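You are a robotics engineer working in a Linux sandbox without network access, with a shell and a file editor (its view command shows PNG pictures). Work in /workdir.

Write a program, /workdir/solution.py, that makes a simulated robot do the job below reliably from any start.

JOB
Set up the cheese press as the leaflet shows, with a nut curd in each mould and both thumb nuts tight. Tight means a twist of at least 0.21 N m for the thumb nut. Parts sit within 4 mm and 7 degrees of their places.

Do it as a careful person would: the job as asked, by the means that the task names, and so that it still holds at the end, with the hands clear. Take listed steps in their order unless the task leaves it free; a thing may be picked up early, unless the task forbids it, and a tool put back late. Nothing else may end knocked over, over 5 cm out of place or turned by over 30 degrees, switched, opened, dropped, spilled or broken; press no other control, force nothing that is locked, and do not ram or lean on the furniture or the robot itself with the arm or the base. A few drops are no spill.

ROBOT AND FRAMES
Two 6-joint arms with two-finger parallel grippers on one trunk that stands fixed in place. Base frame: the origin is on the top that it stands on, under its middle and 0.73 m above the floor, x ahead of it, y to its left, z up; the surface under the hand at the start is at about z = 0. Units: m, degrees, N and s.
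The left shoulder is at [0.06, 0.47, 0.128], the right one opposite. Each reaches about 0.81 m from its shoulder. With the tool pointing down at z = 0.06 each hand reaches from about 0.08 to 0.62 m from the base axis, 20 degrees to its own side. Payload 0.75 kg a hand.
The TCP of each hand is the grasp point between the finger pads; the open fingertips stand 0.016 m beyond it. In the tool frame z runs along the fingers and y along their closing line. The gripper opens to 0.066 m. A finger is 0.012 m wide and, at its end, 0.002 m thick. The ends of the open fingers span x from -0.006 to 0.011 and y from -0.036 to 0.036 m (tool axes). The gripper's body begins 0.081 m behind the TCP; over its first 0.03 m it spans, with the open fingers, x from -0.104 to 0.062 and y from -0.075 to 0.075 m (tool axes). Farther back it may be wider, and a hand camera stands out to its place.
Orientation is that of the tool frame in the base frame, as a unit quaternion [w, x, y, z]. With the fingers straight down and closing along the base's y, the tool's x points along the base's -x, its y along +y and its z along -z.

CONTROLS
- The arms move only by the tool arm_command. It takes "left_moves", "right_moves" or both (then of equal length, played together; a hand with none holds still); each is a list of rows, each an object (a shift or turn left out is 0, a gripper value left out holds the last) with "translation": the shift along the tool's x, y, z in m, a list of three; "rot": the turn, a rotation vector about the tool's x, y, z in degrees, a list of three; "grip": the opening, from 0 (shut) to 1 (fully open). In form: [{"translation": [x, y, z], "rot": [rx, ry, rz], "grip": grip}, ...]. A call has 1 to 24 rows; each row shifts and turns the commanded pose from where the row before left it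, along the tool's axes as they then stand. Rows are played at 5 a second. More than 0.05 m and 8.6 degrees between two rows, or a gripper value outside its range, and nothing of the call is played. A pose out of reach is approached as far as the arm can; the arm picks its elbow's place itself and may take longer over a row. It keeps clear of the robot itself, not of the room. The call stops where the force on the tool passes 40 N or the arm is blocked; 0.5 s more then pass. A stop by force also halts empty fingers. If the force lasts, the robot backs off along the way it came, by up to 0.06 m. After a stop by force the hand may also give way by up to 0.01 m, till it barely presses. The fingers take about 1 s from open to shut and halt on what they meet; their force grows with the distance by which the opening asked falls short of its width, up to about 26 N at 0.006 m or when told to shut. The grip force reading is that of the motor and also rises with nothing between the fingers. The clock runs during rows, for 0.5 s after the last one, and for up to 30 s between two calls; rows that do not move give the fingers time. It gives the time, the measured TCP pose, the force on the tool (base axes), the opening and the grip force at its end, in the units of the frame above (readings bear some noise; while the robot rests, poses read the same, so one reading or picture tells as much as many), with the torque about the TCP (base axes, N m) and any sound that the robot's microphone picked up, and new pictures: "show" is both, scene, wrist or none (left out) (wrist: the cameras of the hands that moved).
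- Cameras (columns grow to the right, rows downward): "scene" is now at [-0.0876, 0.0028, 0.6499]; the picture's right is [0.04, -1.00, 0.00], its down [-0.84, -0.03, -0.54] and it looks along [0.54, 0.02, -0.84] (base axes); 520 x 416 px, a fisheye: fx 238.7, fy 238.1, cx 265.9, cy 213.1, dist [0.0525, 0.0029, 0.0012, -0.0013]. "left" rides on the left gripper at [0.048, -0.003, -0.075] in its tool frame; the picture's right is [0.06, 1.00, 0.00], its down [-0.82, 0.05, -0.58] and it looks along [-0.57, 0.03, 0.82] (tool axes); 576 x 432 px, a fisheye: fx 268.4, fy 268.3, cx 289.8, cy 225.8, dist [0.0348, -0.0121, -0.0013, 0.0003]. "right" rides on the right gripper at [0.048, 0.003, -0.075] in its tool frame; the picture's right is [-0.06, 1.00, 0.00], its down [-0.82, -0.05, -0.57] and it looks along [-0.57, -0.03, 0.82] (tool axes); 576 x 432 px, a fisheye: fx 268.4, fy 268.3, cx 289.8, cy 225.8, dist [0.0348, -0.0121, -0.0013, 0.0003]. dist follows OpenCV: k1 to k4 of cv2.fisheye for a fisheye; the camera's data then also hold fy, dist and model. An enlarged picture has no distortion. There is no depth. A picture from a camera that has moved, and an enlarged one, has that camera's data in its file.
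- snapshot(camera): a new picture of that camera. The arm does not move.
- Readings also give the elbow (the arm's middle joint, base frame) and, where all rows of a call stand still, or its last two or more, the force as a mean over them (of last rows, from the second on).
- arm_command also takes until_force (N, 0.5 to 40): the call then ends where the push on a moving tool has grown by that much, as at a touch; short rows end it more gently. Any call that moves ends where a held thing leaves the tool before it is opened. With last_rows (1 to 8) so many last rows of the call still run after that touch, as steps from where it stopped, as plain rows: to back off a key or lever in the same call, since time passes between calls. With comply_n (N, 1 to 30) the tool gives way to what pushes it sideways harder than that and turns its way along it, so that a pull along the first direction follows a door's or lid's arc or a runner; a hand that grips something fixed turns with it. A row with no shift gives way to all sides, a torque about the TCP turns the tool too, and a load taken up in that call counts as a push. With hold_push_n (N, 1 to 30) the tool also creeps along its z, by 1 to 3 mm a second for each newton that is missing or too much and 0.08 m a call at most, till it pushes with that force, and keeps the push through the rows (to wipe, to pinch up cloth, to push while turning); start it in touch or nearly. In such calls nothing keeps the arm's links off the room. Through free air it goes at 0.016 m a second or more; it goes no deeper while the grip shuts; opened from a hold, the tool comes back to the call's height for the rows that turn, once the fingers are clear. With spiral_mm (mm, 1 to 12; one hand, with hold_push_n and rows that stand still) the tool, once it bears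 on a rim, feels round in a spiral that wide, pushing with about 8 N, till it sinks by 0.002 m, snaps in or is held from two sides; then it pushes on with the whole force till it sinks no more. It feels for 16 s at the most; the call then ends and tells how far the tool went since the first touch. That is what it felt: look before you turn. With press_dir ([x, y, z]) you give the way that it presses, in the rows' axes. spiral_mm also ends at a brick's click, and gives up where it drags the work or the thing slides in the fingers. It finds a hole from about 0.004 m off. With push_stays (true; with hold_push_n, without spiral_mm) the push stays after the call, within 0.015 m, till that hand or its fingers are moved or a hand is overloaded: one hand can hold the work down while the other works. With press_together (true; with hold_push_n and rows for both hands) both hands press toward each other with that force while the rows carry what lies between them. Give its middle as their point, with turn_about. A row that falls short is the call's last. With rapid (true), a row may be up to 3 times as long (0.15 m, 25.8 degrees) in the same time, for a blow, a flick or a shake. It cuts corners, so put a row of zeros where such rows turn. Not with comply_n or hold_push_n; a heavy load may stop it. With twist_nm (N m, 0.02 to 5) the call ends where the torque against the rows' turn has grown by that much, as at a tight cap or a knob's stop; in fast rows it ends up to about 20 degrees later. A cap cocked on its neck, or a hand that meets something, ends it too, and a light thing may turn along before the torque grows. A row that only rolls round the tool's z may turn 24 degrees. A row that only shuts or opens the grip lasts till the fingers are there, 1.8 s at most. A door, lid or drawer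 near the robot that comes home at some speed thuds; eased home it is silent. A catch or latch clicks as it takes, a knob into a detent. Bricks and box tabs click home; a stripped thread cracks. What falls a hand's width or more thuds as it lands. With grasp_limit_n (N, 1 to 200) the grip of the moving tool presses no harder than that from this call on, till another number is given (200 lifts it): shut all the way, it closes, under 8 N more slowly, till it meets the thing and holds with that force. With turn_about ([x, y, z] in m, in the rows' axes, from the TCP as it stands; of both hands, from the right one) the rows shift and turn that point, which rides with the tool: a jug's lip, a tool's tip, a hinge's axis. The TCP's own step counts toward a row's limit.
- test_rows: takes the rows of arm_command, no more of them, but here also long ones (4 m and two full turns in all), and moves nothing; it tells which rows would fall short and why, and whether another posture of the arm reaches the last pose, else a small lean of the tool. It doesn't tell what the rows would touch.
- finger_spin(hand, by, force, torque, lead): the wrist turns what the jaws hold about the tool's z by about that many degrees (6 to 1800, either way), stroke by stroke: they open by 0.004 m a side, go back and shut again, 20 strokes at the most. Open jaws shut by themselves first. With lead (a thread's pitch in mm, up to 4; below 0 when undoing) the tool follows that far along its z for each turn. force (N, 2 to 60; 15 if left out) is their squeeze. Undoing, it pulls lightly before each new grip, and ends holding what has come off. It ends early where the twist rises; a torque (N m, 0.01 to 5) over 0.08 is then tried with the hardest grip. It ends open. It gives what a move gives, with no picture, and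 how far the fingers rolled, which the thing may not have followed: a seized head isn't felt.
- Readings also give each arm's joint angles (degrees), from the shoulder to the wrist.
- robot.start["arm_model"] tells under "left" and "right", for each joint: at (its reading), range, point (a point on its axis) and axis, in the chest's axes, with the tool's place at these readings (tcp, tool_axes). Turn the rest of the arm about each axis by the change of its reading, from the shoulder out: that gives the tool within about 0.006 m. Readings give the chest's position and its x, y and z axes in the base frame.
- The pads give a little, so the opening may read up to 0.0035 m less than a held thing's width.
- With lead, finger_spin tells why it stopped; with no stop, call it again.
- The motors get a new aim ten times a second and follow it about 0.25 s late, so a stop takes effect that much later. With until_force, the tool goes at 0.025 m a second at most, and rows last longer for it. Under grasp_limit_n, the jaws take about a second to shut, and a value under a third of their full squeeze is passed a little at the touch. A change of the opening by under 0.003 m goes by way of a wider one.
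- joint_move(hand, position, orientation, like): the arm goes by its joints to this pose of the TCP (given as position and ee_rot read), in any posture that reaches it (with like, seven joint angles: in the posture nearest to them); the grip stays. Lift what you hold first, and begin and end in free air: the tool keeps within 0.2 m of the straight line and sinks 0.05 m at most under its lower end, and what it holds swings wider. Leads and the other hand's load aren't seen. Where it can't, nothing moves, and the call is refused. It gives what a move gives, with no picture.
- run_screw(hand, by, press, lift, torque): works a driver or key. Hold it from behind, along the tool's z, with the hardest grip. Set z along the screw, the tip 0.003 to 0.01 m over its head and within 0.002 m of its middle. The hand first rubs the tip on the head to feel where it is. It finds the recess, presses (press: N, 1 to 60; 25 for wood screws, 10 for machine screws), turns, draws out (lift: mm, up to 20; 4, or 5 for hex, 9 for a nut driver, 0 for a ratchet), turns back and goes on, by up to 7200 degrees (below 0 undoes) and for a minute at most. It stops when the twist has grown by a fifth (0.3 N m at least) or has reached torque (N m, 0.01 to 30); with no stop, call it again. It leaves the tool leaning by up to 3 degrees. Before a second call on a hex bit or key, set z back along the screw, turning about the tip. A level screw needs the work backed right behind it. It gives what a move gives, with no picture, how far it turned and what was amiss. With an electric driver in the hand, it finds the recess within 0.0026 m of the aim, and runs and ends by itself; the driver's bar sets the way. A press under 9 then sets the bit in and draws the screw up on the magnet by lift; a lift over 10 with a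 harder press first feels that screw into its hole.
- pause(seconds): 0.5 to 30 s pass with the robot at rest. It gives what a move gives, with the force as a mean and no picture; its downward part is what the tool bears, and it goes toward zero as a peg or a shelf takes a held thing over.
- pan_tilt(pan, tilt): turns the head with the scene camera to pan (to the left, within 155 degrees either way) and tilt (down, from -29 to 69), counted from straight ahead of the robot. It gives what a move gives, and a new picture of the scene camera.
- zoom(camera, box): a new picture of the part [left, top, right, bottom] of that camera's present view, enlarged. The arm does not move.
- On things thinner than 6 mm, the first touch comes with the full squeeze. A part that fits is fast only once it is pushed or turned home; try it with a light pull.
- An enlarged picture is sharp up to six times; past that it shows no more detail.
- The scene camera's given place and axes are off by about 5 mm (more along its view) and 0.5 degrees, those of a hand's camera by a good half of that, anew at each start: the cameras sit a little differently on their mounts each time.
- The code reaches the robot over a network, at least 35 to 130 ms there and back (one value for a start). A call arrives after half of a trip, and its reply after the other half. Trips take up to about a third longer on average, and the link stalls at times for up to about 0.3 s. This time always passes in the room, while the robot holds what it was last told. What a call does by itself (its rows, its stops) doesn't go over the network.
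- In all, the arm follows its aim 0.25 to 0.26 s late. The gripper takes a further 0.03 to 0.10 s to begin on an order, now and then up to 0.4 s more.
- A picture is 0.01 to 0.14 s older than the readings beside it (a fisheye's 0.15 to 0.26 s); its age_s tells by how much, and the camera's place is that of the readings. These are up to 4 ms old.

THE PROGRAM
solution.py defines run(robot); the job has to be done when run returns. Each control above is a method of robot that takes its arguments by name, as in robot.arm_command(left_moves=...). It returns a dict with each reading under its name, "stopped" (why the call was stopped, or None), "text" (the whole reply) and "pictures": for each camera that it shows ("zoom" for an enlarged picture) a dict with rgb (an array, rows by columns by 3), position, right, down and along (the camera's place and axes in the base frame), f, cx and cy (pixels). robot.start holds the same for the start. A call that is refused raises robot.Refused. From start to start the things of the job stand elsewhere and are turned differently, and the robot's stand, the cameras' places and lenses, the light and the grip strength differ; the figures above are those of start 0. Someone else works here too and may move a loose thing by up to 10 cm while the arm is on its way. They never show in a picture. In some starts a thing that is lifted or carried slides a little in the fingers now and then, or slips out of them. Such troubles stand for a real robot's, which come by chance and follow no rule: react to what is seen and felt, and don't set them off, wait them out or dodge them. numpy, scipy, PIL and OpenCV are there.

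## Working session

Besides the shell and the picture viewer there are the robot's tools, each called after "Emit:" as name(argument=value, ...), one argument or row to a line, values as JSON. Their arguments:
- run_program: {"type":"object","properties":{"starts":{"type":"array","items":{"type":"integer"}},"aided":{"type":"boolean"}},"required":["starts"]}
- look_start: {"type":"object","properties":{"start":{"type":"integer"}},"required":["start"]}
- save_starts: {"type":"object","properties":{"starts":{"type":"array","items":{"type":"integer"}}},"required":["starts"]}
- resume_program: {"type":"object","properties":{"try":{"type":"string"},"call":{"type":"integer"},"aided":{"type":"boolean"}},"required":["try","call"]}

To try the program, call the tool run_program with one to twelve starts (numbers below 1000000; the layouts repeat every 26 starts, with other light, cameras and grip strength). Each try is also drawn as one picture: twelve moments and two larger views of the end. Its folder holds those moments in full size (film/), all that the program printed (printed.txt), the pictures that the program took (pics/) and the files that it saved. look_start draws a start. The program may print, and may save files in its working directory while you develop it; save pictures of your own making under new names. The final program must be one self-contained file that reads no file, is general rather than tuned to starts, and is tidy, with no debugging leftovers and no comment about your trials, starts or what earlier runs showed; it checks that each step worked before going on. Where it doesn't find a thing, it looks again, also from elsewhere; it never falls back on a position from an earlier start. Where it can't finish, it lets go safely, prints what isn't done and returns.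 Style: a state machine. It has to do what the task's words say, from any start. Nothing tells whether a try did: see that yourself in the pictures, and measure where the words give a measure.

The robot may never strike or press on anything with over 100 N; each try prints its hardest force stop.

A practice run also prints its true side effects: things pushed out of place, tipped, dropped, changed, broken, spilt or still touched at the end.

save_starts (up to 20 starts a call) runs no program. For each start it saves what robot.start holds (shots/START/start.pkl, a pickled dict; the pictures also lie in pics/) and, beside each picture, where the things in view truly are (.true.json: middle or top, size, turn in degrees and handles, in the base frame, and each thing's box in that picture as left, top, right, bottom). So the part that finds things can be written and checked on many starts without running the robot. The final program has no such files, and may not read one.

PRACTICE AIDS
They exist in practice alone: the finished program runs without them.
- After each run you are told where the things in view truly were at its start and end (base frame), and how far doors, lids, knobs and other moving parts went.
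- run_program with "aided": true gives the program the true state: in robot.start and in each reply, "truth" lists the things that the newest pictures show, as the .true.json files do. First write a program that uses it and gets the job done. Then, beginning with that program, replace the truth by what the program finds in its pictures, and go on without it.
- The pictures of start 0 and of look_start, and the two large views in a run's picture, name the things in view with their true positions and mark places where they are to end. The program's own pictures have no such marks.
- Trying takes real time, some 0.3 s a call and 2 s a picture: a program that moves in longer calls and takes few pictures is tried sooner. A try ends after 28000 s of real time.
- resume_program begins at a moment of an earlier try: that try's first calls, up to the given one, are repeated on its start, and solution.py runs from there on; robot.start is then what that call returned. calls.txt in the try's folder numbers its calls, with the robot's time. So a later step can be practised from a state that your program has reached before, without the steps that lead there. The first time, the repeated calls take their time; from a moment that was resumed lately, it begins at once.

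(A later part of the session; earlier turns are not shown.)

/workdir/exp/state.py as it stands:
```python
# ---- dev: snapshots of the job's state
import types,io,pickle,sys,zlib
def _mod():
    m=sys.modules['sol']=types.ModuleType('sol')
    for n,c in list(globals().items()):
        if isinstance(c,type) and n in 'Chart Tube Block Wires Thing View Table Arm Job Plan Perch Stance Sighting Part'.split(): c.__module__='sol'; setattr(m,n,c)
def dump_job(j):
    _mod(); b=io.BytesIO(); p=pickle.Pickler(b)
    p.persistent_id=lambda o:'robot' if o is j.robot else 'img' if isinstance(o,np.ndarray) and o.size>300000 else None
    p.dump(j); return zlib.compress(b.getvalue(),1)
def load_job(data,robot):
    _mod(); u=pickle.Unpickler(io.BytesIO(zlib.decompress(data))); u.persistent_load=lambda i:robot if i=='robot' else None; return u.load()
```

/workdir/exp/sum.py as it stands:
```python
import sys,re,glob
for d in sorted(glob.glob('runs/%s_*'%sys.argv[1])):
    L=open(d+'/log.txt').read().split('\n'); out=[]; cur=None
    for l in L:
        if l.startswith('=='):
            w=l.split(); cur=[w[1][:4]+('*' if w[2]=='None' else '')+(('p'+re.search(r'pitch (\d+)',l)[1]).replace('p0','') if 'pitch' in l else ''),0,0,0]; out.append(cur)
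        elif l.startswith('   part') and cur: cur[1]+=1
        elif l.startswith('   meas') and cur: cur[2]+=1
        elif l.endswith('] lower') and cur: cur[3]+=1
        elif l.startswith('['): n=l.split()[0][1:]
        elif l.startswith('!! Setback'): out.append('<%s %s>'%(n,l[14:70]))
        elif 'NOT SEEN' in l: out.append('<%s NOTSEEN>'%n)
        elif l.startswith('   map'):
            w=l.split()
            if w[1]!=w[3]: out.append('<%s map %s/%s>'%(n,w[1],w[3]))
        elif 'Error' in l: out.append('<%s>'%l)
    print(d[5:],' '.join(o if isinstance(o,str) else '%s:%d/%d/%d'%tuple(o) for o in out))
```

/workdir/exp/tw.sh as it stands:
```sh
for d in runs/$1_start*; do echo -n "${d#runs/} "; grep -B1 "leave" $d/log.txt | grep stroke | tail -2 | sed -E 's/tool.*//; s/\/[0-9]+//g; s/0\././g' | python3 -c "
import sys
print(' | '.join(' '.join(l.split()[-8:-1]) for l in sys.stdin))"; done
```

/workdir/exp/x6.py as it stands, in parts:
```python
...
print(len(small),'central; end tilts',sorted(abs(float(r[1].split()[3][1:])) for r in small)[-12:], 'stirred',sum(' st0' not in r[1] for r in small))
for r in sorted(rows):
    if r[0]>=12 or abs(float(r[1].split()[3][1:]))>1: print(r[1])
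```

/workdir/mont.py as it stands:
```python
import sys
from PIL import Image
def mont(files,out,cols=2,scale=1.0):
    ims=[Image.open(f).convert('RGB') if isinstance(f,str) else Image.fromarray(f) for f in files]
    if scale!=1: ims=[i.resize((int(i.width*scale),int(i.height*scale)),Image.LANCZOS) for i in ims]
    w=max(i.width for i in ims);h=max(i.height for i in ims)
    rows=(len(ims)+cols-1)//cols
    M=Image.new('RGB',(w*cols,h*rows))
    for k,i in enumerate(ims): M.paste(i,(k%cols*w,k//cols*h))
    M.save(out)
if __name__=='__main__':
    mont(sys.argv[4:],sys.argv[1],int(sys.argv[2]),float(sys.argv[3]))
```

```bash
cd /workdir; sed -i 's/if r\[0\]>=12 or abs(float(r\[1\].split()\[3\]\[1:\]))>1: print/print/; s/for r in sorted(rows):/for r in rows:/' exp/x6.py; python3 exp/x6.py 050; python3 exp/sum.py 050 | sed -E 's/ [a-z*]+(p[0-9]+)?:[345]\/[24]\/1//g; s/ perc:[0345]\/0\/0//g; s/lower: the bar does not[^>]*//g' | cut -c1-300; grep "TEXT.*out of reach" runs/050*/log.txt | cut -c1-250
```

```text
23 central; end tilts [0.2, 0.3, 0.3, 0.3, 0.3, 0.4, 0.4, 0.5, 0.5, 0.5, 0.6, 1.1] stirred 13
050/209:566 x-22 h0.7 t-0.4 st0 |@30 -0.4 -0.2 t-0.5 y+0.0 F2>3
050/210:509 x+2 h0.6 t-0.6 st0 |@30 +0.2 +0.5 t-0.2 y+0.1 F2>3
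050/211:525 x+2 h-0.1 t-0.3 st0 |@30 -1.5 -0.6 t+0.1 y+0.1 Fnan>nan
050/211:596 x+2 h-0.2 t0.4 st2 |@30 +0.0 +0.5 t-0.1 y-0.1 F3>3
050/212:479 x+0 h71.7 t-0.5 st4 |@30 +0.8 -2.6 t-0.7 y+0.2 Fnan>nan
050/212:562 x+1 h73.8 t-0.4 st4 |@30 +0.7 -3.1 t-0.6 y-0.0 Fnan>nan
050/212:597 x+1 h70.1 t-0.2 st4 |@30 +2.1 -1.7 t-0.7 y-0.1 Fnan>nan
050/212:655 x+1 h1.9 t0.5 st0 |@30 -0.3 +0.1 t+0.4 y+44.9 Fnan>nan
050/212:736 x+2 h69.8 t0. st4 |@30 +1.2 -0.5 t-0.3 y+0.1 Fnan>nan
050/212:803 x+2 h72. t0. st4 |@30 +3.6 -0.8 t-1.3 y+0.3 Fnan>nan
050/212:837 x+1 h70.4 t-0.2 st4 |@30 +1.3 -0.8 t-0.6 y+0.1 Fnan>nan
050/212:962 x+27 h69.7 t0.1 st4 |@30 -0.8 -2.9 t-0.7 y-0.2 Fnan>nan
050/212:995 x+26 h72.5 t-0.3 st4 |@30 +1.8 +0.5 t-0.6 y+0.0 Fnan>nan
050/212:1079 x+27 h69. t0.1 st4 |@30 +0.6 -1.3 t-0.8 y-0.3 Fnan>nan
050/212:1142 x+27 h1.4 t0.1 st0 |@30 -0.5 +0.1 t+0.1 y+45.0 Fnan>nan
050/212:1257 x+26 h72.3 t-0.2 st4 |@30 +1.6 -1.8 t-0.7 y-0.0 Fnan>nan
050/212:1326 x+27 h69.5 t0.1 st4 |@30 -1.0 -2.6 t-1.0 y-0.1 Fnan>nan
050/212:1375 x+27 h72.4 t0. st4 |@30 +0.7 -2.6 t-1.1 y-0.2 Fnan>nan
050/212:1436 x+27 h1.4 t0.1 st0 |@30 -0.5 +0.1 t+0.1 y+45.0 Fnan>nan
050/212:1568 x+26 h71. t-0.3 st4 |@30 +2.4 -0.4 t-0.9 y-0.4 Fnan>nan
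050/212:1653 x+26 h70.5 t-0.2 st4 |@30 +1.0 +0.9 t+0.1 y+0.1 Fnan>nan
050/212:1686 x+26 h-0.7 t-0.1 st0 |@30 -0.2 -0.4 t-0.3 y-0.1 F3>2
050/213:441 x+3 h0.1 t0.1 st0 |@30 +0.9 -0.2 t+0.2 y-0.1 F4>3
050/214:425 x+3 h0.4 t-0.3 st0 |@30 +0.5 -0.2 t-0.0 y-0.0 F3>3
050/215:638 x+3 h0.8 t-1.1 st0 |@30 +0.2 -0.8 t-0.2 y+0.4 F4>6
050/216:504 x-20 h-0. t0.3 st0 |@30 +0.3 -0.2 t+0.2 y-0.0 F3>3
050/217:450 x+4 h69.9 t-0. st4 |@30 -0.8 +0.1 t+0.2 y+0.3 Fnan>nan
050/217:485 x+4 h69.8 t-0.2 st4 |@30 -2.3 -0.7 t+0.6 y-0.6 Fnan>nan
050/217:519 x+4 h69.6 t0.2 st4 |@30 -2.8 +0.1 t+1.1 y-0.8 Fnan>nan
050/217:581 x+4 h1.1 t-0.5 st0 |@30 -0.4 -0.1 t-0.3 y+30.0 Fnan>nan
050/217:647 x+1 h70.1 t0.3 st4 |@30 -3.8 -1.5 t+1.0 y-0.8 Fnan>nan
050/217:697 x+1 h71. t0. st4 |@30 -1.7 -0.1 t+0.8 y-0.5 Fnan>nan
050/217:730 x+1 h68.8 t-0.1 st4 |@30 -2.8 -1.2 t+0.8 y-0.8 Fnan>nan
050/217:791 x+1 h1. t-0.3 st0 |@30 +0.8 +0.1 t-0.3 y+30.0 Fnan>nan
050/217:857 x+27 h72.1 t0.2 st4 |@30 -0.8 +1.8 t+0.3 y-0.5 Fnan>nan
050/217:892 x+27 h69.4 t0.3 st4 |@30 -1.0 -0.1 t+0.8 y-0.2 Fnan>nan
050/217:926 x+27 h69.5 t-0. st4 |@30 -1.9 -0.2 t+0.7 y-0.7 Fnan>nan
050/217:971 x+27 h0.3 t-0.7 st4 |@30 +1.9 +0.7 t-0.2 y-0.2 F3>2
050/218:424 x-23 h0.5 t0. st0 |@30 +1.0 -0.2 t+0.0 y+0.1 F2>2
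050/219:450 x+1 h1. t-0. st0 |@30 -0.6 +0.6 t-0.2 y-0.2 F3>2
050/220:467 x+2 h0.4 t-0.2 st0 |@30 -0.8 -0.0 t-0.4 y+0.4 F3>3
050_start209 nutp15:8/2/1
050_start210 disc:0/0/0 <62 reach: the disc is no longer where it was | all:0.71/472> <258 NOTSEEN> <258 map 8/9> <272 NOTSEEN> <272 map 8/9> <272 NOTSEEN> <272 map 8/9> nut:9/2/1
050_start211 nut:9/2/1
050_start212 foll:4/6/1 bar:4/22/5 <597 > <633 NOTSEEN> <633 map 4/5> <657 NOTSEEN> bar:4/16/5 <837 > <873 NOTSEEN> <873 map 4/5> <899 NOTSEEN> bar:4/16/5 <1079 > <1117 NOTSEEN> <1117 map 4/5> <1144 NOTSEEN> bar:4/22/5 <1375 > <1411 NOTSEEN> <1411 map 4/5> <1438 NOTSEEN> bar:4/20/3 nut:8/4/1
050_start213 bar:0/0/0 <370 reach: the bar is no longer where it was | all:0.55/295[> nutp15:9/2/1
050_start214 disc:6/2/1 nut:9/2/1
050_start215 disc:0/0/0 <54 reach: the disc is no longer where it was | all:0.57/291> curdp30:0/0/0 <354 reach: the right arm falls short of its aim | > sprip45:8/2/1 nut:9/4/1
050_start216 <0 map 12/13> <51 map 11/12> <93 map 10/11> <103 map 10/11> <103 map 10/11> <103 map 10/11> <103 map 10/11> <103 map 10/11> moul:6/2/1 nut:9/2/1
050_start217 foll:0/0/0 <279 reach: the follower is no longer where it was | all:0.54> barp15:4/10/5 <519 > <557 NOTSEEN> <557 map 4/5> <583 NOTSEEN> bar:4/12/5 <730 > <768 NOTSEEN> <768 map 4/5> <793 NOTSEEN> bar:4/8/4 nutp15:9/8/4
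050_start218 nutp30:10/4/1
050_start219 foll:0/0/0 <329 reach: the follower is no longer where it was | all:0.55> nutp15:9/2/1
050_start220 nut:9/2/1 perc:6/0/0
runs/050_start215/log.txt:      TEXT 356 arm_command ["right hand out of reach, approached as far as the arm can: row 22 (row 22: the arm would meet the robot's body; short by 0.004 m and 1.0 degrees)"]
```

```bash
cd /workdir && cat src/7_job.py
```

```text
# ---------------------------------------------------------------- the job

PITCH = 1.25 * MM
FREE_TURN = 1950  # how far a nut turns from the start of its thread while it stays clear of its spring
TIGHT = 0.21  # N m
TOUCH = 11  # N; a downward push that the joints' friction does not explain
LOOKOUTS = np.array([(0.42, 0.36, 0.2), (0.42, 0.17, 0.2), (0.28, 0.22, 0.2), (0.2, 0.25, 0.2)])  # for the left hand
PATIENCE = 5  # setbacks at one step before the job is given up


class Job:
    """The state machine. Each state is a method that returns the next one; a Setback leads to `recover`.

    Each part: survey > choose > (search) > prepare > reach > grasp > lift > carry > align > lower > release > leave
    Each nut:  survey > choose > perch > run_down > tighten > leave
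    """

    def __init__(self, robot):
        self.robot, self.arms = robot, [Arm(robot, side) for side in ("left", "right")]
        self.table = Table(robot, self.arms)
        self.plan, self.setbacks, self.attempts = NO_PLAN, Counter(), 0
        self.goal = self.seat = None
        self.best_support = 0.0
        self.slack = {step: FREE_TURN for step in STEPS if step[0] == "nut"}  # of the nuts that are not yet tight

    @property
    def arm(self):
        return self.plan.arm

    @property
    def kind(self):
        return self.plan.part.kind

    @property
    def patience(self):
        return PATIENCE - max(self.setbacks.values(), default=0)

    def run(self):
        state = self.begin
        while state:
            try:
                state = state()
            except Exception as setback:  # whatever it is, the hands have to be brought to a safe end
                print(f"Setback in {state.__name__}: {setback}")
                state = self.after_setback(state)

    def after_setback(self, state):
        self.setbacks[len(self.table.open_steps) + len(self.slack)] += 1
        if state in (self.let_go, self.finish):
            return self.finish if state == self.let_go else None
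        if self.patience < -2:
            return self.let_go
        return self.recover if self.table.leaflet else self.begin

    # States that look and decide

    def begin(self):
        for arm in self.arms:
            arm.go([within_reach(arm, frame(DOWN, arm.tool[:3, 3] * [1, 1, 0] + 0.27 * Z)), self.rest_pose(arm)])
        self.table.survey()
        for arm in self.arms:
            arm.look(self.table.things)
        return self.choose

    def survey(self):
        self.park()
        self.table.side_views = [arm.look(self.table.things) for arm in self.arms if self.table.astray and not arm.held]
        self.table.survey()
        return self.choose

    def choose(self):
        if self.arm and self.arm.held:
            return self.put_aside
        steps, parts = self.table.next_up()
        if self.patience <= 0 or not (steps or self.slack):
            return self.finish
        if not steps:
            return self.perch
        return self.search if len(parts) < len(steps) else self.prepare

    def search(self):
        """Looks for a missing part all over the table, from several places."""
        steps, parts = self.table.next_up()
        for chart in self.outlooks():
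            self.table.look_for(steps[0][0], chart)
            steps, parts = self.table.next_up()
            if len(parts) >= len(steps):
                break
        self.park()
        if steps and not parts:
            raise Setback(f"no {steps[0][0]} is to be seen")
        return self.prepare if steps else self.choose

    def prepare(self):
        for mould, step in self.table.askew().items():
            self.plan = direct_plan(self.table, self.arms, [mould], [step])
            if self.plan.arm:
                return self.reach
        for kind, _ in self.table.skipped():
            raise Setback(f"a {kind} is missing under other parts")
        for planner in (clearing_plan, fitting_plan):
            self.plan = planner(self.table, self.arms)
            if self.plan.arm:
                return self.reach
        for part in self.table.next_up()[1]:
            self.table.refute(part)
        raise Setback(f"there is no way to take a {self.table.open_steps[0][0]} to the press")

    # States that move a part

    def reach(self):
        part = self.plan.part
        self.goal = picking(self.table, self.arm, part, self.plan.hold).tool
        self.come_down_on(part)
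        return self.grasp

    def grasp(self):
        arm, part = self.arm, self.plan.part
        arm.grip(0, grasp_limit_n=12 if self.kind == "curd" else 200)
        if not -5 < arm.opening / MM - PARTS[self.kind].width < 2:
            raise Setback(f"the fingers stand {arm.opening / MM:.0f} mm apart, which is not the {self.kind}'s width")
        held = part.at(inverse(self.goal) @ part.pose)
        arm.held = max(held.ways_up(), key=lambda way: way.axis @ self.plan.hold[:3, 2])
        arm.held.pose[:3, 3] += (inverse(arm.tool) @ self.goal)[:3, 3] * [1, 0, 1]
        askew = part in self.table.askew()
        self.table.take(part, self.plan.step)
        self.best_support, self.attempts = 0.0, 0
        return self.square_up if askew and self.plan.step else self.lift

    def square_up(self):
        """Lifts a mould that stands askew just clear of its disc, so that it stays round a curd that is in it."""
        self.seat = self.table.seat(self.plan.step)
        self.find_load(self.arm.look(self.table.things), 2)
        self.back_off(6 * MM)
        return self.align

    def lift(self):
        arm = self.arm
        arm.go([shifted(self.goal, upward(self.goal) * 30 * MM)], pace=12 * MM)
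        self.check_grip()
        self.find_load(arm.look(self.table.things), 2)
        return self.carry

    def carry(self):
        arm, step, hold = self.arm, self.plan.step, self.arm.held.pose
        cost, tool = seating(self.table, arm, step, hold) if step else picking(self.table, arm, self.plan.spot, hold)
        if cost == np.inf:
            raise Setback(f"the {self.kind} sits badly in the fingers")
        self.goal = tool
        self.seat = self.table.seat(step) if step else frame(place=moved(self.goal, arm.held.foot))
        self.attempts = 0
        self.travel(self.at_height(self.entry + 15 * MM + slide_room(arm.held)))
        return self.align

    def align(self):
        """Creeps down to just over the entry, steering by the pictures; starts anew if it ends up off."""
        arm = self.arm
        play = PARTS[self.kind].play * MM if self.plan.step else 4 * MM
        for round_ in range(5):
            self.measure()
            for _ in range(16):
                left = self.height - self.entry
                if left < 3 * MM or arm.push > TOUCH:
                    break
                arm.creep(self.at_height(self.entry + np.clip(left - 3.5 * MM, 1.5 * MM, 0.8 * left)))
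                self.check_grip()
            self.measure()
            if self.miss < (3 * MM if self.height < self.entry - 4 * MM else play * (1 + round_ / 3)):
                return self.lower
            self.back_off()
        raise Setback(f"the {self.kind} cannot be steered over its place")

    def lower(self):
        """Goes straight down into the seat. Where the part catches, the hand eases off and its wrist feels round."""
        arm, aim = self.arm, self.arm.true_of(self.arm.pose_of(self.arm.goal))
        end = self.height_at(self.goal) if self.kind == "curd" and self.plan.step else 0.0
        lag, catches = 0.0, []
        while self.height > end + 0.5 * MM:
            height, strain = self.height, max(lag / (5.5 * MM), arm.push / TOUCH)
            tries = sum(catch < height + 4 * MM for catch in catches)
            if (strain > 0.6 and height < end + 2.5 * MM) or (strain > 1.4 and tries > 3):
                break
            caught = strain > 1 and tries <= 3
            step = np.clip(min(height - end, self.entry - height) / 2, 2 * MM, 3 * MM if tries else 5 * MM)
            step = (0.8 - strain) * 4 * MM if caught else step
            aim = shifted(aim, -step * self.seat[:3, 2])
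            arm.go(down=[aim], pace=8 * MM)
            if caught:
                catches.append(height)
                arm.stir((1.7 + 0.7 * tries) * MM)
            self.check_grip()
            lag = max(lag + step - 1.3 * abs(height - self.height), 0)
        self.find_load(arm.look(self.table.things), may_slide=bool(catches), near_seat=True)
        square = self.slant < (3 if self.kind == "bar" else 8)  # a bar that is askew wedges on its rods
        if square and self.height < np.clip(self.entry - 5 * MM, end + 3 * MM, end + 8 * MM):
            return self.release
        self.back_off()
        self.attempts += 1
        if self.attempts > 3:
            raise Setback(f"the {self.kind} does not go down into its place")
        return self.align

    def release(self):
        arm, table, step = self.arm, self.table, self.plan.step
        if step:
            table.seated[step] = arm.held.at(self.seat)
        else:
            table.loose.append(self.plan.spot)
        arm.held = None
        self.open_up(gape(self.kind))
        return self.leave

    # States that turn a nut. A nut that is tightened alone tips the bar, so both are run down first.

    def perch(self):
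        self.plan = perch_plan(self.table, self.arms, max(self.slack, key=self.slack.get))
        self.goal, nut = self.plan.tool, self.table.seated[self.plan.step]
        self.come_down_on(nut)
        self.arm.accept()
        self.arm.poise()
        return self.run_down

    def run_down(self):
        arm, step = self.arm, self.plan.step
        while self.slack[step]:
            start, angle = arm.aim[5], min(self.plan.stroke, self.slack[step])
            self.slack[step] -= angle
            arm.roll(angle, opening=0, grasp_limit_n=200, twist_nm=0.2)
            if arm.reply["stopped"]:
                self.slack[step] = 0
            self.end_stroke(start)
        return self.leave if any(self.slack.values()) else self.tighten

    def tighten(self):
        """Turns in ever smaller steps and reads the twist at rest. As readings are noisy, it aims well over TIGHT."""
        arm = self.arm
        free = np.mean([arm.roll(3) for _ in range(6)])
        arm.roll(-18)
        for _ in range(1 + int(FREE_TURN / self.plan.stroke)):
            start, twists, peak = arm.aim[5], [0.0] * 3, 0.0
            arm.grip(0, grasp_limit_n=200)
            while arm.aim[5] - start < self.plan.stroke - 5 and peak < 1.5 * TIGHT:
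                twists.append(arm.roll(np.interp(max(twists[-2:]) / TIGHT, [0.6, 1.2, 1.8], [18, 7, 2])) - free)
                peak = max(peak, np.mean(twists[-3:]))
            self.end_stroke(start)
            if peak >= 1.3 * TIGHT:
                del self.slack[self.plan.step]
                return self.leave
        raise Setback("the nut does not get tight")

    def leave(self):
        self.withdraw(self.arm)
        return self.survey

    # States for when things go wrong, and the end

    def recover(self):
        """Backs away from a step that failed. A part that is still in the fingers stays there."""
        arm = self.arm
        if arm and not self.rests(arm):
            arm.mishaps.append(self.goal)
            self.take_stock(arm)
            if not arm.held:
                self.open_up(min(arm.opening + 12 * MM, WIDEST))
            self.withdraw(arm, 70 * MM if arm.held else 45 * MM)
            arm.go(down=[shifted(arm.true_of(arm.pose_of(arm.goal)), -3 * MM * Z)])
            arm.accept()
        return self.survey

    def put_aside(self):
        """Sets down a part that could not be fitted, so that it can be taken anew."""
        arm = self.arm
        for posture in (upright, toppled):
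            for spot in free_spots(self.table, posture(self.kind, 15), [arm]):
                if picking(self.table, arm, spot, arm.held.pose).cost < np.inf:
                    self.plan = self.plan._replace(step=None, spot=spot)
                    return self.carry
        raise Setback(f"there is no place to set the {self.kind} down")

    def let_go(self):
        """The last resort: lowers a held part where it is till it touches something, and leaves it there."""
        for arm in [arm for arm in self.arms if arm.held]:
            with contextlib.suppress(Setback, self.robot.Refused):
                start = arm.tool
                for depth in np.arange(0, start[2, 3], 5 * MM):
                    arm.go(down=[shifted(start, -depth * Z)])
                    if depth > 20 * MM and arm.tool[2, 3] > start[2, 3] - depth + 8 * MM:
                        break
            with contextlib.suppress(Setback, self.robot.Refused):
                arm.grip(arm.opening + 12 * MM)
                self.withdraw(arm)
        return self.finish

    def finish(self):
        missing = Counter(kind for kind, _ in self.table.open_steps)
        undone = [f"{count} x {kind} to be put on the press" for kind, count in missing.items()]
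        undone += [f"{len(self.slack)} x nut to be tightened"] if self.slack else []
        undone += ["a nut is tight before it is down" for step, nut in self.table.seated.items() if step[0] == "nut"
                   and step not in self.slack and moved(inverse(self.table.seat(step)), nut.foot)[2] > -4 * MM]
        print("Not done: " + "; ".join(undone) if undone else "The press is set up and both thumb nuts are tight.")

    # Their helpers

    @staticmethod
    def rest_pose(arm):
        """Beside the board, out of the scene camera's way, with the hand's camera on the press."""
        side = np.sign(arm.shoulder[1])
        return frame(turn(Z * -90 * side) @ DOWN @ turn(Y * -22), (0.31, 0.38 * side, 0.25))

    def rests(self, arm):
        return norm((arm.tool - self.rest_pose(arm))[:3, 3]) < 0.03

    def park(self):
        for arm in self.arms:
            if not self.rests(arm):
                arm.go(*route(self.table, arm, self.rest_pose(arm)))
            if not arm.held and arm.opening < WIDEST - 3 * MM:
                arm.grip(WIDEST)

    def outlooks(self):
        """Charts from the head, from each hand as it goes over the table, and of what the resting arm hid."""
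        table = self.table
        yield table.whole_chart()
        for arm in self.arms:
            for place in LOOKOUTS * [1, np.sign(arm.shoulder[1]), 1]:
                lookout = frame(turn(Z * heading(place - arm.shoulder)) @ DOWN, place)
                arm.go(*route(table, arm, within_reach(arm, lookout)))
                yield Chart(arm.look(table.things))
            yield table.whole_chart()
            self.park()

    def come_down_on(self, part):
        """Takes the open fingers to their goal round a part, looking at it before each step down."""
        arm, up = self.arm, upward(self.goal)
        arm.grip(gape(part.kind))
        clear = ((part.skin() - moved(self.goal, PAD)) @ up).max() + 9 * MM
        self.travel(shifted(self.goal, up * max(HOVER, clear + 20 * MM)))
        wanted, lag = np.inf, 0.0
        for _ in range(14):
            self.find_part(part)
            off = (arm.tool - self.goal)[:3, 3]
            height, aside = off @ up, norm(off - up * (off @ up))
            lag = max(lag + 0.55 * (height - wanted), 0)
            strain = max(lag / (3 * MM), arm.push / 10)
            if aside < 3 * MM and height < (1.2 * MM if strain < 1 else min(0.35 * part.height, 6 * MM)):
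                return
            if strain > 2.2:
                break
            if height > clear + 6 * MM:
                wanted = clear + 3 * MM
            elif aside > 2.5 * MM:
                wanted = max(height - MM, 0)
            else:
                wanted = max(0.3 * height - 1.5 * MM, 0)
            arm.creep(within_reach(arm, shifted(self.goal, up * wanted)))
        raise Setback(f"the fingers do not come down round the {part.kind}")

    def open_up(self, opening):
        """Opens the fingers. If they are caught, as within a mould's rim, they ease off and try again higher up."""
        arm = self.arm
        for _ in range(4):
            arm.grip(opening)
            if arm.opening > opening - 4 * MM:
                return
            arm.grip(arm.opening - 3 * MM)
            self.withdraw(arm, 4 * MM)

    @staticmethod
    def withdraw(arm, rise=40 * MM):
        tool = arm.tool
        arm.go([within_reach(arm, shifted(tool, upward(tool) * height)) for height in (rise / 2, rise)], pace=10 * MM)

    def end_stroke(self, start):
        """Opens the fingers and rolls back to where the stroke began, as much lower as the nut has come down."""
        arm, nut = self.arm, self.table.seated[self.plan.step]
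        if arm.opening < 20 * MM:
            raise Setback("the fingers have lost the nut")
        angle = arm.aim[5] - start
        travel = -nut.axis * PITCH * angle / 360
        nut.pose = shifted(nut.pose, travel)
        arm.roll(-angle, opening=gape("nut") - 4 * MM)
        arm.poise(travel)

    def travel(self, pose):
        up, down = route(self.table, self.arm, within_reach(self.arm, shifted(pose, 12 * MM * Z)))
        self.arm.go(up, [*down, within_reach(self.arm, pose)])
        self.arm.settle()
        self.arm.accept(0.7)

    def back_off(self, rise=14 * MM):
        """Draws the held part straight out, and only then sets it square over its entry."""
        arm = self.arm
        out = shifted(arm.tool, self.seat[:3, 2] * max(self.entry + 3 * MM - self.height, 0))
        way = [out, self.at_height(self.entry + rise + 8 * MM), self.at_height(self.entry + rise)]
        *up, down = (within_reach(arm, pose) for pose in way)
        arm.go(up, [down], pace=8 * MM)
        arm.accept(0.5)

    @property
    def entry(self):
        return (PARTS[self.kind].entry - PARTS[self.kind].seat) * MM if self.plan.step else 0.0

    def height_at(self, tool):
        return moved(inverse(self.seat) @ tool, self.arm.held.foot)[2]

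    @property
    def height(self):
        """How far the held part is above its seat."""
        return self.height_at(self.arm.tool)

    @property
    def slant(self):
        return angle_between(self.arm.load[0].axis, self.seat[:3, 2]) if self.plan.step else 0.0

    def at_height(self, height):
        """The pose of the tool that has the held part square over its seat."""
        if not self.plan.step:
            return shifted(self.goal, Z * (height - self.height_at(self.goal)))
        yaw = heading((inverse(self.seat) @ self.goal @ self.arm.held.pose)[:3, 0])
        yaw = 180 * round(yaw / 180) if self.kind == "bar" else yaw
        return self.seat @ frame(turn(Z * yaw), Z * height) @ inverse(self.arm.held.pose)

    @property
    def miss(self):
        """How far the held part's hole or middle is from where it has to come down."""
        points = np.outer((-1, 1), X) * (ROD_X * MM if self.kind == "bar" else 0)
        wanted = self.at_height(self.height) @ self.arm.held.pose
        return norm((moved(self.arm.load[0].pose, points) - moved(wanted, points))[:, :2]).max()

    def take_stock(self, arm):
        arm.settle(4)
        if arm.held and arm.opening < 5 * MM:
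            self.table.astray.add(arm.held.kind)
            arm.held = None

    def check_grip(self):
        if self.arm.opening < 5 * MM:
            raise Setback(f"the {self.kind} has left the fingers")

    def find_part(self, part):
        """Corrects the place of the part that the hand is coming to, and the hand's goal with it."""
        table, view = self.table, self.arm.look(self.table.things)
        loose, middle = part in table.loose, part.middle
        group = [part] if loose else table.press
        spread = resting_leeway(part, 1.5, table.chart.eye) if loose else sliding(0.7, 0.3)
        fit = Fit([view], group, spread, middle, table.things, starts=10)
        if loose and part.kind in table.astray:
            wide = Fit([view], group, resting_leeway(part, 8, table.chart.eye), middle, table.things, starts=200)
            fit = wide if wide.support > fit.support + 0.1 else fit
        for thing in group:
            thing.pose = fit.motion @ thing.pose
        self.goal = fit.motion @ self.goal
        if fit.count > 20 and fit.support < max(0.8 - colour_match([view], part, table.things), 0.3):
            if loose:
                table.refute(part)
            raise Setback(f"the {part.kind} is no longer where it was")
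        if norm(part.middle - middle) > 8 * MM or angle_between(Z, fit.motion[:3, 2]) > 8:
            raise Setback(f"the {part.kind} does not rest as it seemed to")

    def find_load(self, view, doubt=1, may_slide=True, near_seat=False):
        """Measures how the part sits in the fingers; looks more widely if it seems to have slid.

        Near the seat, the edges there can pass for those of a part that has slid up, so that takes more proof.
        """
        arm, pad, press = self.arm, moved(self.arm.tool, PAD), self.table.press
        spread = doubt * leeway([0.7, 0.4, 0.4], [0.4, 1.2, 0.5], arm.tool)
        fit, load = fitted([view], *arm.load, spread, pad, press, 16)
        if fit.support < (max(0.85 * self.best_support, 0.5) if may_slide else 0.4):
            slope = np.c_[np.cross(arm.tool[:3, 1], upward(arm.tool)), arm.tool[:3, 1], upward(arm.tool)]
            wide, slid = fitted([view], *arm.load, leeway([1.5, 0.5, 6], [1, 8, 1], slope), pad, press, 200)
            proof = 0.3 if near_seat and (moved(wide.motion, pad) - pad)[2] > MM else 0.08
            if wide.support > max(fit.support + proof, fit.support * fit.count / wide.count):
                fit, load = wide, slid
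        if fit.support < 0.25:
            raise Setback(f"the {self.kind} is not seen in the fingers")
        self.best_support = max(self.best_support, fit.support)
        arm.held.pose = inverse(arm.tool) @ load.pose

    def measure(self):
        arm, table = self.arm, self.table
        view = arm.look(table.things)
        self.find_load(view, near_seat=self.height < self.entry + 8 * MM)
        if self.plan.step and self.kind == "bar":
            self.measure_from_aside()
        elif self.plan.step:
            fit = Fit([view], table.press, leeway(0.6, 0.15), arm.load[0].foot, arm.load, starts=6)
            if fit.support < 0.45:
                raise Setback("the press is no longer where it was")
            fit.move_cameras([view])
            for guide in table.guides(self.plan.step):
                play = Fit([view], [guide], sliding(0.5, 0.01), guide.foot, table.press + arm.load, starts=6)
                guide.pose = play.motion @ guide.pose
            self.seat = fit.motion @ table.seat(self.plan.step)

    def measure_from_aside(self):
        """The bar hides the press from its own hand, so the head and the other hand watch its ends."""
        arm, table = self.arm, self.table
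        tips = moved(table.base.pose, np.array([(-ROD_X, 0, ROD_TOP - 25), (ROD_X, 0, ROD_TOP - 25)]) * MM)
        other, = (a for a in self.arms if a is not arm)
        closeups = []
        for wide in (table.overview, other.look(table.things)):
            views = [wide.zoom(self.robot, pixel) for pixel in wide.project(tips)]
            Fit(views, table.press, leeway(0.7, 0.1), tips.mean(0), arm.load, starts=10).move_cameras(views)
            closeups += views
        bar = arm.held.at(table.seat(self.plan.step) @ inverse(self.seat) @ arm.load[0].pose)
        fit = Fit(closeups, [bar], leeway(2, 0.8), bar.middle, [table.base], starts=30)
        self.seat = arm.load[0].pose @ inverse(fit.motion @ bar.pose) @ table.seat(self.plan.step)


def run(robot):
    Job(robot).run()
```

```bash
cd /workdir && bash exp/tw.sh 050; cat exp/trace.py; cat exp/x4.py; cat dev.py
```

```text
050_start209 18:.07 18:.06 18:.11 18:.25 8:.34 4:.34 4:.41 | 7:.26 7:.30 6:.32 5:.32 5:.30 5:.35 4:.33
050_start210 7:.34 4:.31 4:.24 5:.22 9:.28 6:.38 2:.43 | 7:.11 15:.30 6:.26 6:.19 8:.15 14:.32 5:.28
050_start211 5:.31 5:.33 5:.34 5:.21 5:.36 4:.45 2:.49 | 6:.29 6:.25 6:.25 7:.24 7:.30 5:.34 4:.33
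050_start212 2036 18:.11 18:.18 13:.27 6:.31 5:.33 4:.42 | 11:.22 11:.25 8:.27 7:.27 7:.31 5:.33 4:.37
050_start213 stroke 775 18:.11 18:.18 15:.30 6:.34 4:.35 | 11:.30 6:.29 6:.28 6:.31 5:.31 5:.36 3:.36
050_start214 stroke 746 18:.09 18:.17 16:.36 4:.34 4:.36 | 10:.24 10:.28 7:.31 6:.33 5:.30 5:.37 4:.38
050_start215 18:.08 18:.12 18:.08 18:.18 14:.34 4:.36 3:.40 | 9:.28 7:.30 6:.22 6:.26 9:.30 6:.37 3:.37
050_start216 stroke 838 18:.12 18:.22 13:.31 6:.37 4:.43 | 9:.30 5:.26 5:.31 5:.32 5:.30 5:.34 4:.38
050_start217 18:.05 18:.05 18:.14 18:.24 10:.28 7:.39 3:.41 | 5:.29 5:.36 3:.32 3:.29 5:.32 5:.36 3:.30
050_start218 18:.11 18:.19 13:.30 5:.28 5:.25 6:.37 3:.44 | 11:.24 10:.29 6:.23 6:.25 9:.32 5:.34 4:.36
050_start219 786 18:.09 18:.19 14:.33 5:.28 5:.34 4:.42 | 6:.27 7:.31 5:.32 5:.32 5:.32 5:.27 5:.39
050_start220 stroke 781 18:.10 18:.22 12:.30 6:.38 3:.40 | 9:.26 7:.22 7:.31 5:.28 5:.31 5:.31 5:.34
# ---- dev tracing
import pickle,time,sys,traceback,os
np.set_printoptions(precision=1,suppress=True,linewidth=200)
_F=None
def P(*a):
    global _F
    if _F is None: _F=open(globals().get('LOGNAME','log.txt'),'w')
    __builtins__['print'](*a,file=_F,flush=True) if isinstance(__builtins__,dict) else __builtins__.print(*a,file=_F,flush=True)
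_print=print
def print(*a):
    P('!!',*a,'|',fits()); _print(*a)
    if sys.exc_info()[0] not in (None,Setback): P('!! EXC',traceback.format_exc())
class Rec:
    def __init__(s,robot):
        s.r=robot; s.Refused=robot.Refused; s.start=robot.start; s.n=globals().get('N0',0); s.clock=0; s.f=open('rec.pkl','wb'); s.put('start',{},robot.start); Rec.me=s
    def put(s,name,k,r):
        if isinstance(r,dict):
            s.clock=r.get('clock',s.clock)
            r=dict(r); r['pictures']={c:{**p,'rgb':cv2.imencode('.png',p['rgb'],[cv2.IMWRITE_PNG_COMPRESSION,1])[1]} for c,p in (r.get('pictures') or {}).items()}
        pickle.dump((name,k,r),s.f); s.f.flush()
    def __getattr__(s,name):
        def call(**k):
            s.n+=1
            try: r=getattr(s.r,name)(**k)
            except s.Refused as e: s.put(name,k,str(e)); raise
            s.put(name,k,r)
            extra=[l for l in r['text'].split('\n') if not l.startswith(('left_','right_','chest','head','clock','stops so','left joints','right joints'))]
            if name not in('snapshot','zoom','pan_tilt') and extra: P('      TEXT',s.n,name,extra)
            return r
        return call
def _wrap(cls,name,after=None,before=None):
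    if not hasattr(cls,name): return
    f=getattr(cls,name)
    def g(s,*a,**k):
        if before: before(s,*a,**k)
        r=f(s,*a,**k)
        if after: after(s,r,*a,**k)
        return r
    g.__name__=name; setattr(cls,name,g)
FITS=[]
def _fit(s,r,views,things,spread,pivot,others=(),*a,**k):
    s.tag='%s:%.2f/%d%s'%(things[0].kind if len(things)==1 else 'all' if things[0].kind=='board' else 'press',s.support,s.count,str((moved(s.motion,pivot)-pivot)*1000).replace(' ',',').replace(',,',',').replace('[,','['))
    FITS.append(s.tag)
    if 'ONFIT' in globals(): ONFIT(s,views,things,others)
_wrap(Fit,'__init__',_fit)
def fits():
    t=' '.join(FITS[-7:]); FITS.clear(); return t
_S=open('states.pkl','wb')
def _enter(j,name):
    FITS.clear(); P('[%d %.0fs] %s'%(Rec.me.n,Rec.me.clock,name)); pickle.dump((Rec.me.n,name,dump_job(j)),_S); _S.flush()
wrap=lambda a:(a+180.0)%360.0-180.0
def rel(j):
    r=inverse(j.seat)@j.arm.load[0].pose
    return 'rel %s tilt %s%s'%(r[:3,3]*1000,np.degrees(r[:2,2]),' yaw %.2f'%(wrap(2*heading(r[:3,0]))/2) if j.kind=='bar' else '')
for _n in 'begin survey search reach grasp lift square_up carry align lower perch run_down tighten leave release recover put_aside finish'.split():
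    _wrap(Job,_n,before=lambda s,_n=_n:_enter(s,_n))
_wrap(Job,'prepare',lambda s,r:r==s.reach and P('== %s %s %s cost %.1f at %s tilt %.0f pitch %.0f x %.0f spot %s'%(s.kind,s.plan.step,s.arm.side,s.plan.cost,s.plan.part.foot*1000,angle_between(Z,s.plan.part.axis),angle_between(-Z,s.plan.hold[:3,2]),s.plan.hold[0,3]*1000,s.plan.spot and s.plan.spot.foot*1000)))
_wrap(Job,'find_part',lambda s,r,p:P('   part',Rec.me.n,'off',(inverse(s.goal)@s.arm.tool)[:3,3]*1000,fits()))
_wrap(Job,'lift',lambda s,r:P('   held',Rec.me.n,'w %.1f'%(s.arm.opening*1000),s.arm.held.foot*1000,np.degrees(s.arm.held.axis[:2]),fits()))
_wrap(Job,'measure',lambda s,r:P('   meas',Rec.me.n,rel(s),'miss %.1f'%(s.miss*1000),'held',s.arm.held.foot*1000,fits()))
def _cg(s,r):
    c=sys._getframe(2).f_code.co_name
    if c in('lower','align'): P('     ',c,rel(s),'F',s.arm.reply[s.arm.side+'_wrist_force'])
_wrap(Job,'check_grip',_cg)
_wrap(Arm,'stir',before=lambda s,r:P('      lower STIR rel [%.1f] tilt'%(r*1000)))
_wrap(Job,'lower',lambda s,r:P('   end',Rec.me.n,rel(s),'held',s.arm.held.foot*1000,fits()))
_cm=colour_match
def colour_match(*a):
    r=_cm(*a); FITS.append('col%.2f'%r); return r
_wrap(Table,'check_seats',before=lambda s,c:(setattr(s,'_b',''.join(FITS[-1:])),FITS.clear(),setattr(s,'_d',set(s.doubtful))),after=lambda s,r,c:P('   seat',s._d,'OK' if not s.doubtful else 'NOT SEEN %s'%s.doubtful,s._b,' '.join(f.split('[')[0].replace(':0.',':').replace('col0.','c') for f in FITS),[(k[0][0]+str(k[1]),*np.round(moved(inverse(s.base.pose),p.foot)*1000,1).tolist()) for k,p in s.seated.items()][-3:]))
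def _sv(s,r):
    now={}
    for p in [s.base]+s.loose: now[(p.kind,*np.round(p.middle*1000).astype(int).tolist(),int(angle_between(Z,p.axis)))]=p
    old=getattr(s,'_old',{}); s._old=now
    P('   map',len(s.loose),'of',len(s.open_steps),[k for k in now if not any(k[0]==o[0] and np.abs(np.subtract(k[1:],o[1:])).max()<4 for o in old)])
_wrap(Table,'survey',_sv); _wrap(Table,'look_for',lambda s,r,*a:_sv(s,r))
TW=[]
_wrap(Arm,'roll',lambda s,r,a,**k:TW.append('%.0f:%.2f/%.0f'%(a,r,s.opening*1000)))
def _es(s,r,*a):
    P('   stroke',Rec.me.n,' '.join(TW),'tool',moved(inverse(s.table.seated[s.plan.step].pose),s.arm.tool[:3,3])*1000); TW.clear()
_wrap(Job,'end_stroke',_es)
_wrap(Job,'perch',lambda s,r:P('== perch',s.plan.step,s.arm.side,'stroke %.0f'%s.plan.stroke,'lean %.0f'%angle_between(-Z,s.plan.tool[:3,2]),s.arm.joints))
def _resume(robot):
    j=load_job(STATE,robot); j.begin=getattr(j,STATE_NAME)
    for k,v in vars(Job(robot)).items(): vars(j).setdefault(k,v)
    j0=Job(robot)
    for o,n in zip([j.table,*j.arms],[j0.table,*j0.arms]):
        for k,v in vars(n).items(): vars(o).setdefault(k,v)
    for t in [*j.table.things,j.table.leaflet,*[a.held for a in j.arms if a.held]]: t.shapes=SHAPES[t.kind]
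    if 'PATCH' in globals(): PATCH(j)
    j.run()
_run=run
def run(robot):
    global STATE,STATE_NAME,N0
    if 'STATES' in globals(): STATE,STATE_NAME,N0=min(STATES,key=lambda s:sum(norm(a.read[:3,3]-robot.start[a.side+'_position']) for a in load_job(s[0],robot).arms))
    try: _resume(Rec(robot)) if 'STATE' in globals() else _run(Rec(robot))
    except Exception as e: P(traceback.format_exc()); _print('CRASH',repr(e)); raise SystemExit(1)
exec(open('dev.py').read())
d='runs/049_start231'
j=job_at(d,391,'align'); a=j.arm; t=j.table; j.robot.stop=400
ims=[]
_f=fitted
def fitted(views,thing,*A):
    r=_f(views,thing,*A); print(j.robot.n,'%.2f'%r[0].support,r[0].count,(inverse(a.tool)@r[1].pose)[:3,3]*1000)
    c=np.int32(views[0].project(thing.middle)*4); ims.append(draw(views[0],[r[1]],4,others=t.press)[max(c[1]-330,0):c[1]+230,c[0]-270:c[0]+270]); return r
try: j.align()
except KeyboardInterrupt: pass
h=min(len(i) for i in ims)
cv2.imwrite('v/a.png',np.hstack([i[:h] for i in ims])[...,::-1])
import pickle,glob,time,sys,os
for _f in sorted(glob.glob('/workdir/src/[1-9]_*.py')): exec(compile(open(_f).read(),_f,'exec'))
View.green=None
from mont import mont
np.set_printoptions(precision=2,suppress=True,linewidth=200)
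def rpose(r,h):
    q=r[h+'_ee_rot']; return frame(Rotation.from_quat(q[1:]+q[:1]).as_matrix(),r[h+'_position'])
def draw(view,things,scale=2,fit=None,others=(),gamma=.8):
    im=cv2.resize(np.uint8(255*(np.clip(view.image,0,255)/255)**gamma),None,fx=scale,fy=scale,interpolation=cv2.INTER_CUBIC)
    if not things: return im
    p=Probes(view,things,others,np.zeros(3),leeway(.01,.001),4)
    if not len(p.pixels): return im
    f=(p.strengths*np.exp(-.5*p.offsets**2)).max(1)
    for u,g in zip(p.pixels,f):
        cv2.circle(im,tuple(np.int32(((u+.5)*scale-.5)*16)),16 if scale>1 else 10,(0,255,0) if g>.4 else (255,0,0),-1,cv2.LINE_AA,4)
    return im
def truth_things(T):
    out=[]
    bd=[t for t in T if 'board' in t['name']]
    for t in T:
        k=t['name'].split()[-1]
        if k not in SHAPES: continue
        R=turn(Z*t['yaw']); c=np.array(t['centre'])
        if t['tilt']>3 and bd:
            b=bd[0]; l=turn(Z*b['yaw']).T@(c-b['centre']); i=np.argmax(np.abs(l[:2])-[.36,.16]); o=turn(Z*b['yaw'])[:,i]*np.sign(l[i])
            R=turn(np.cross(Z,o)*t['tilt'])
        th=Thing(k,frame(R)); th.pose[:3,3]=c-R[:,2]*th.height/2; th.t=t; out.append(th)
    return out
def records(folder):
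    f=open(folder+'/rec.pkl','rb')
    while True:
        try: n,k,r=pickle.load(f)
        except EOFError: return
        if isinstance(r,dict):
            for p in r['pictures'].values(): p['rgb']=cv2.imdecode(p['rgb'],1)
        yield n,k,r
exec(open('/workdir/exp/state.py').read())
class Replay:
    class Refused(Exception): pass
    def __init__(s,folder,n=0,stop=10**9):
        s.it=records(folder); s.start=next(s.it)[2]; s.n=0; s.stop=stop
        for _ in range(n): next(s.it); s.n+=1
    def __getattr__(s,name):
        def call(**k):
            if s.n>=s.stop: raise KeyboardInterrupt
            n,kk,r=next(s.it); s.n+=1
            if n!=name: print('DIVERGED',s.n,n,name); raise KeyboardInterrupt
            return r
        return call
def job_at(folder,n,name=None,n0=0):
    F=open(folder+'/states.pkl','rb')
    while True:
        a,b,data=pickle.load(F)
        if a==n and name in(None,b): return load_job(data,Replay(folder,n-n0))
```

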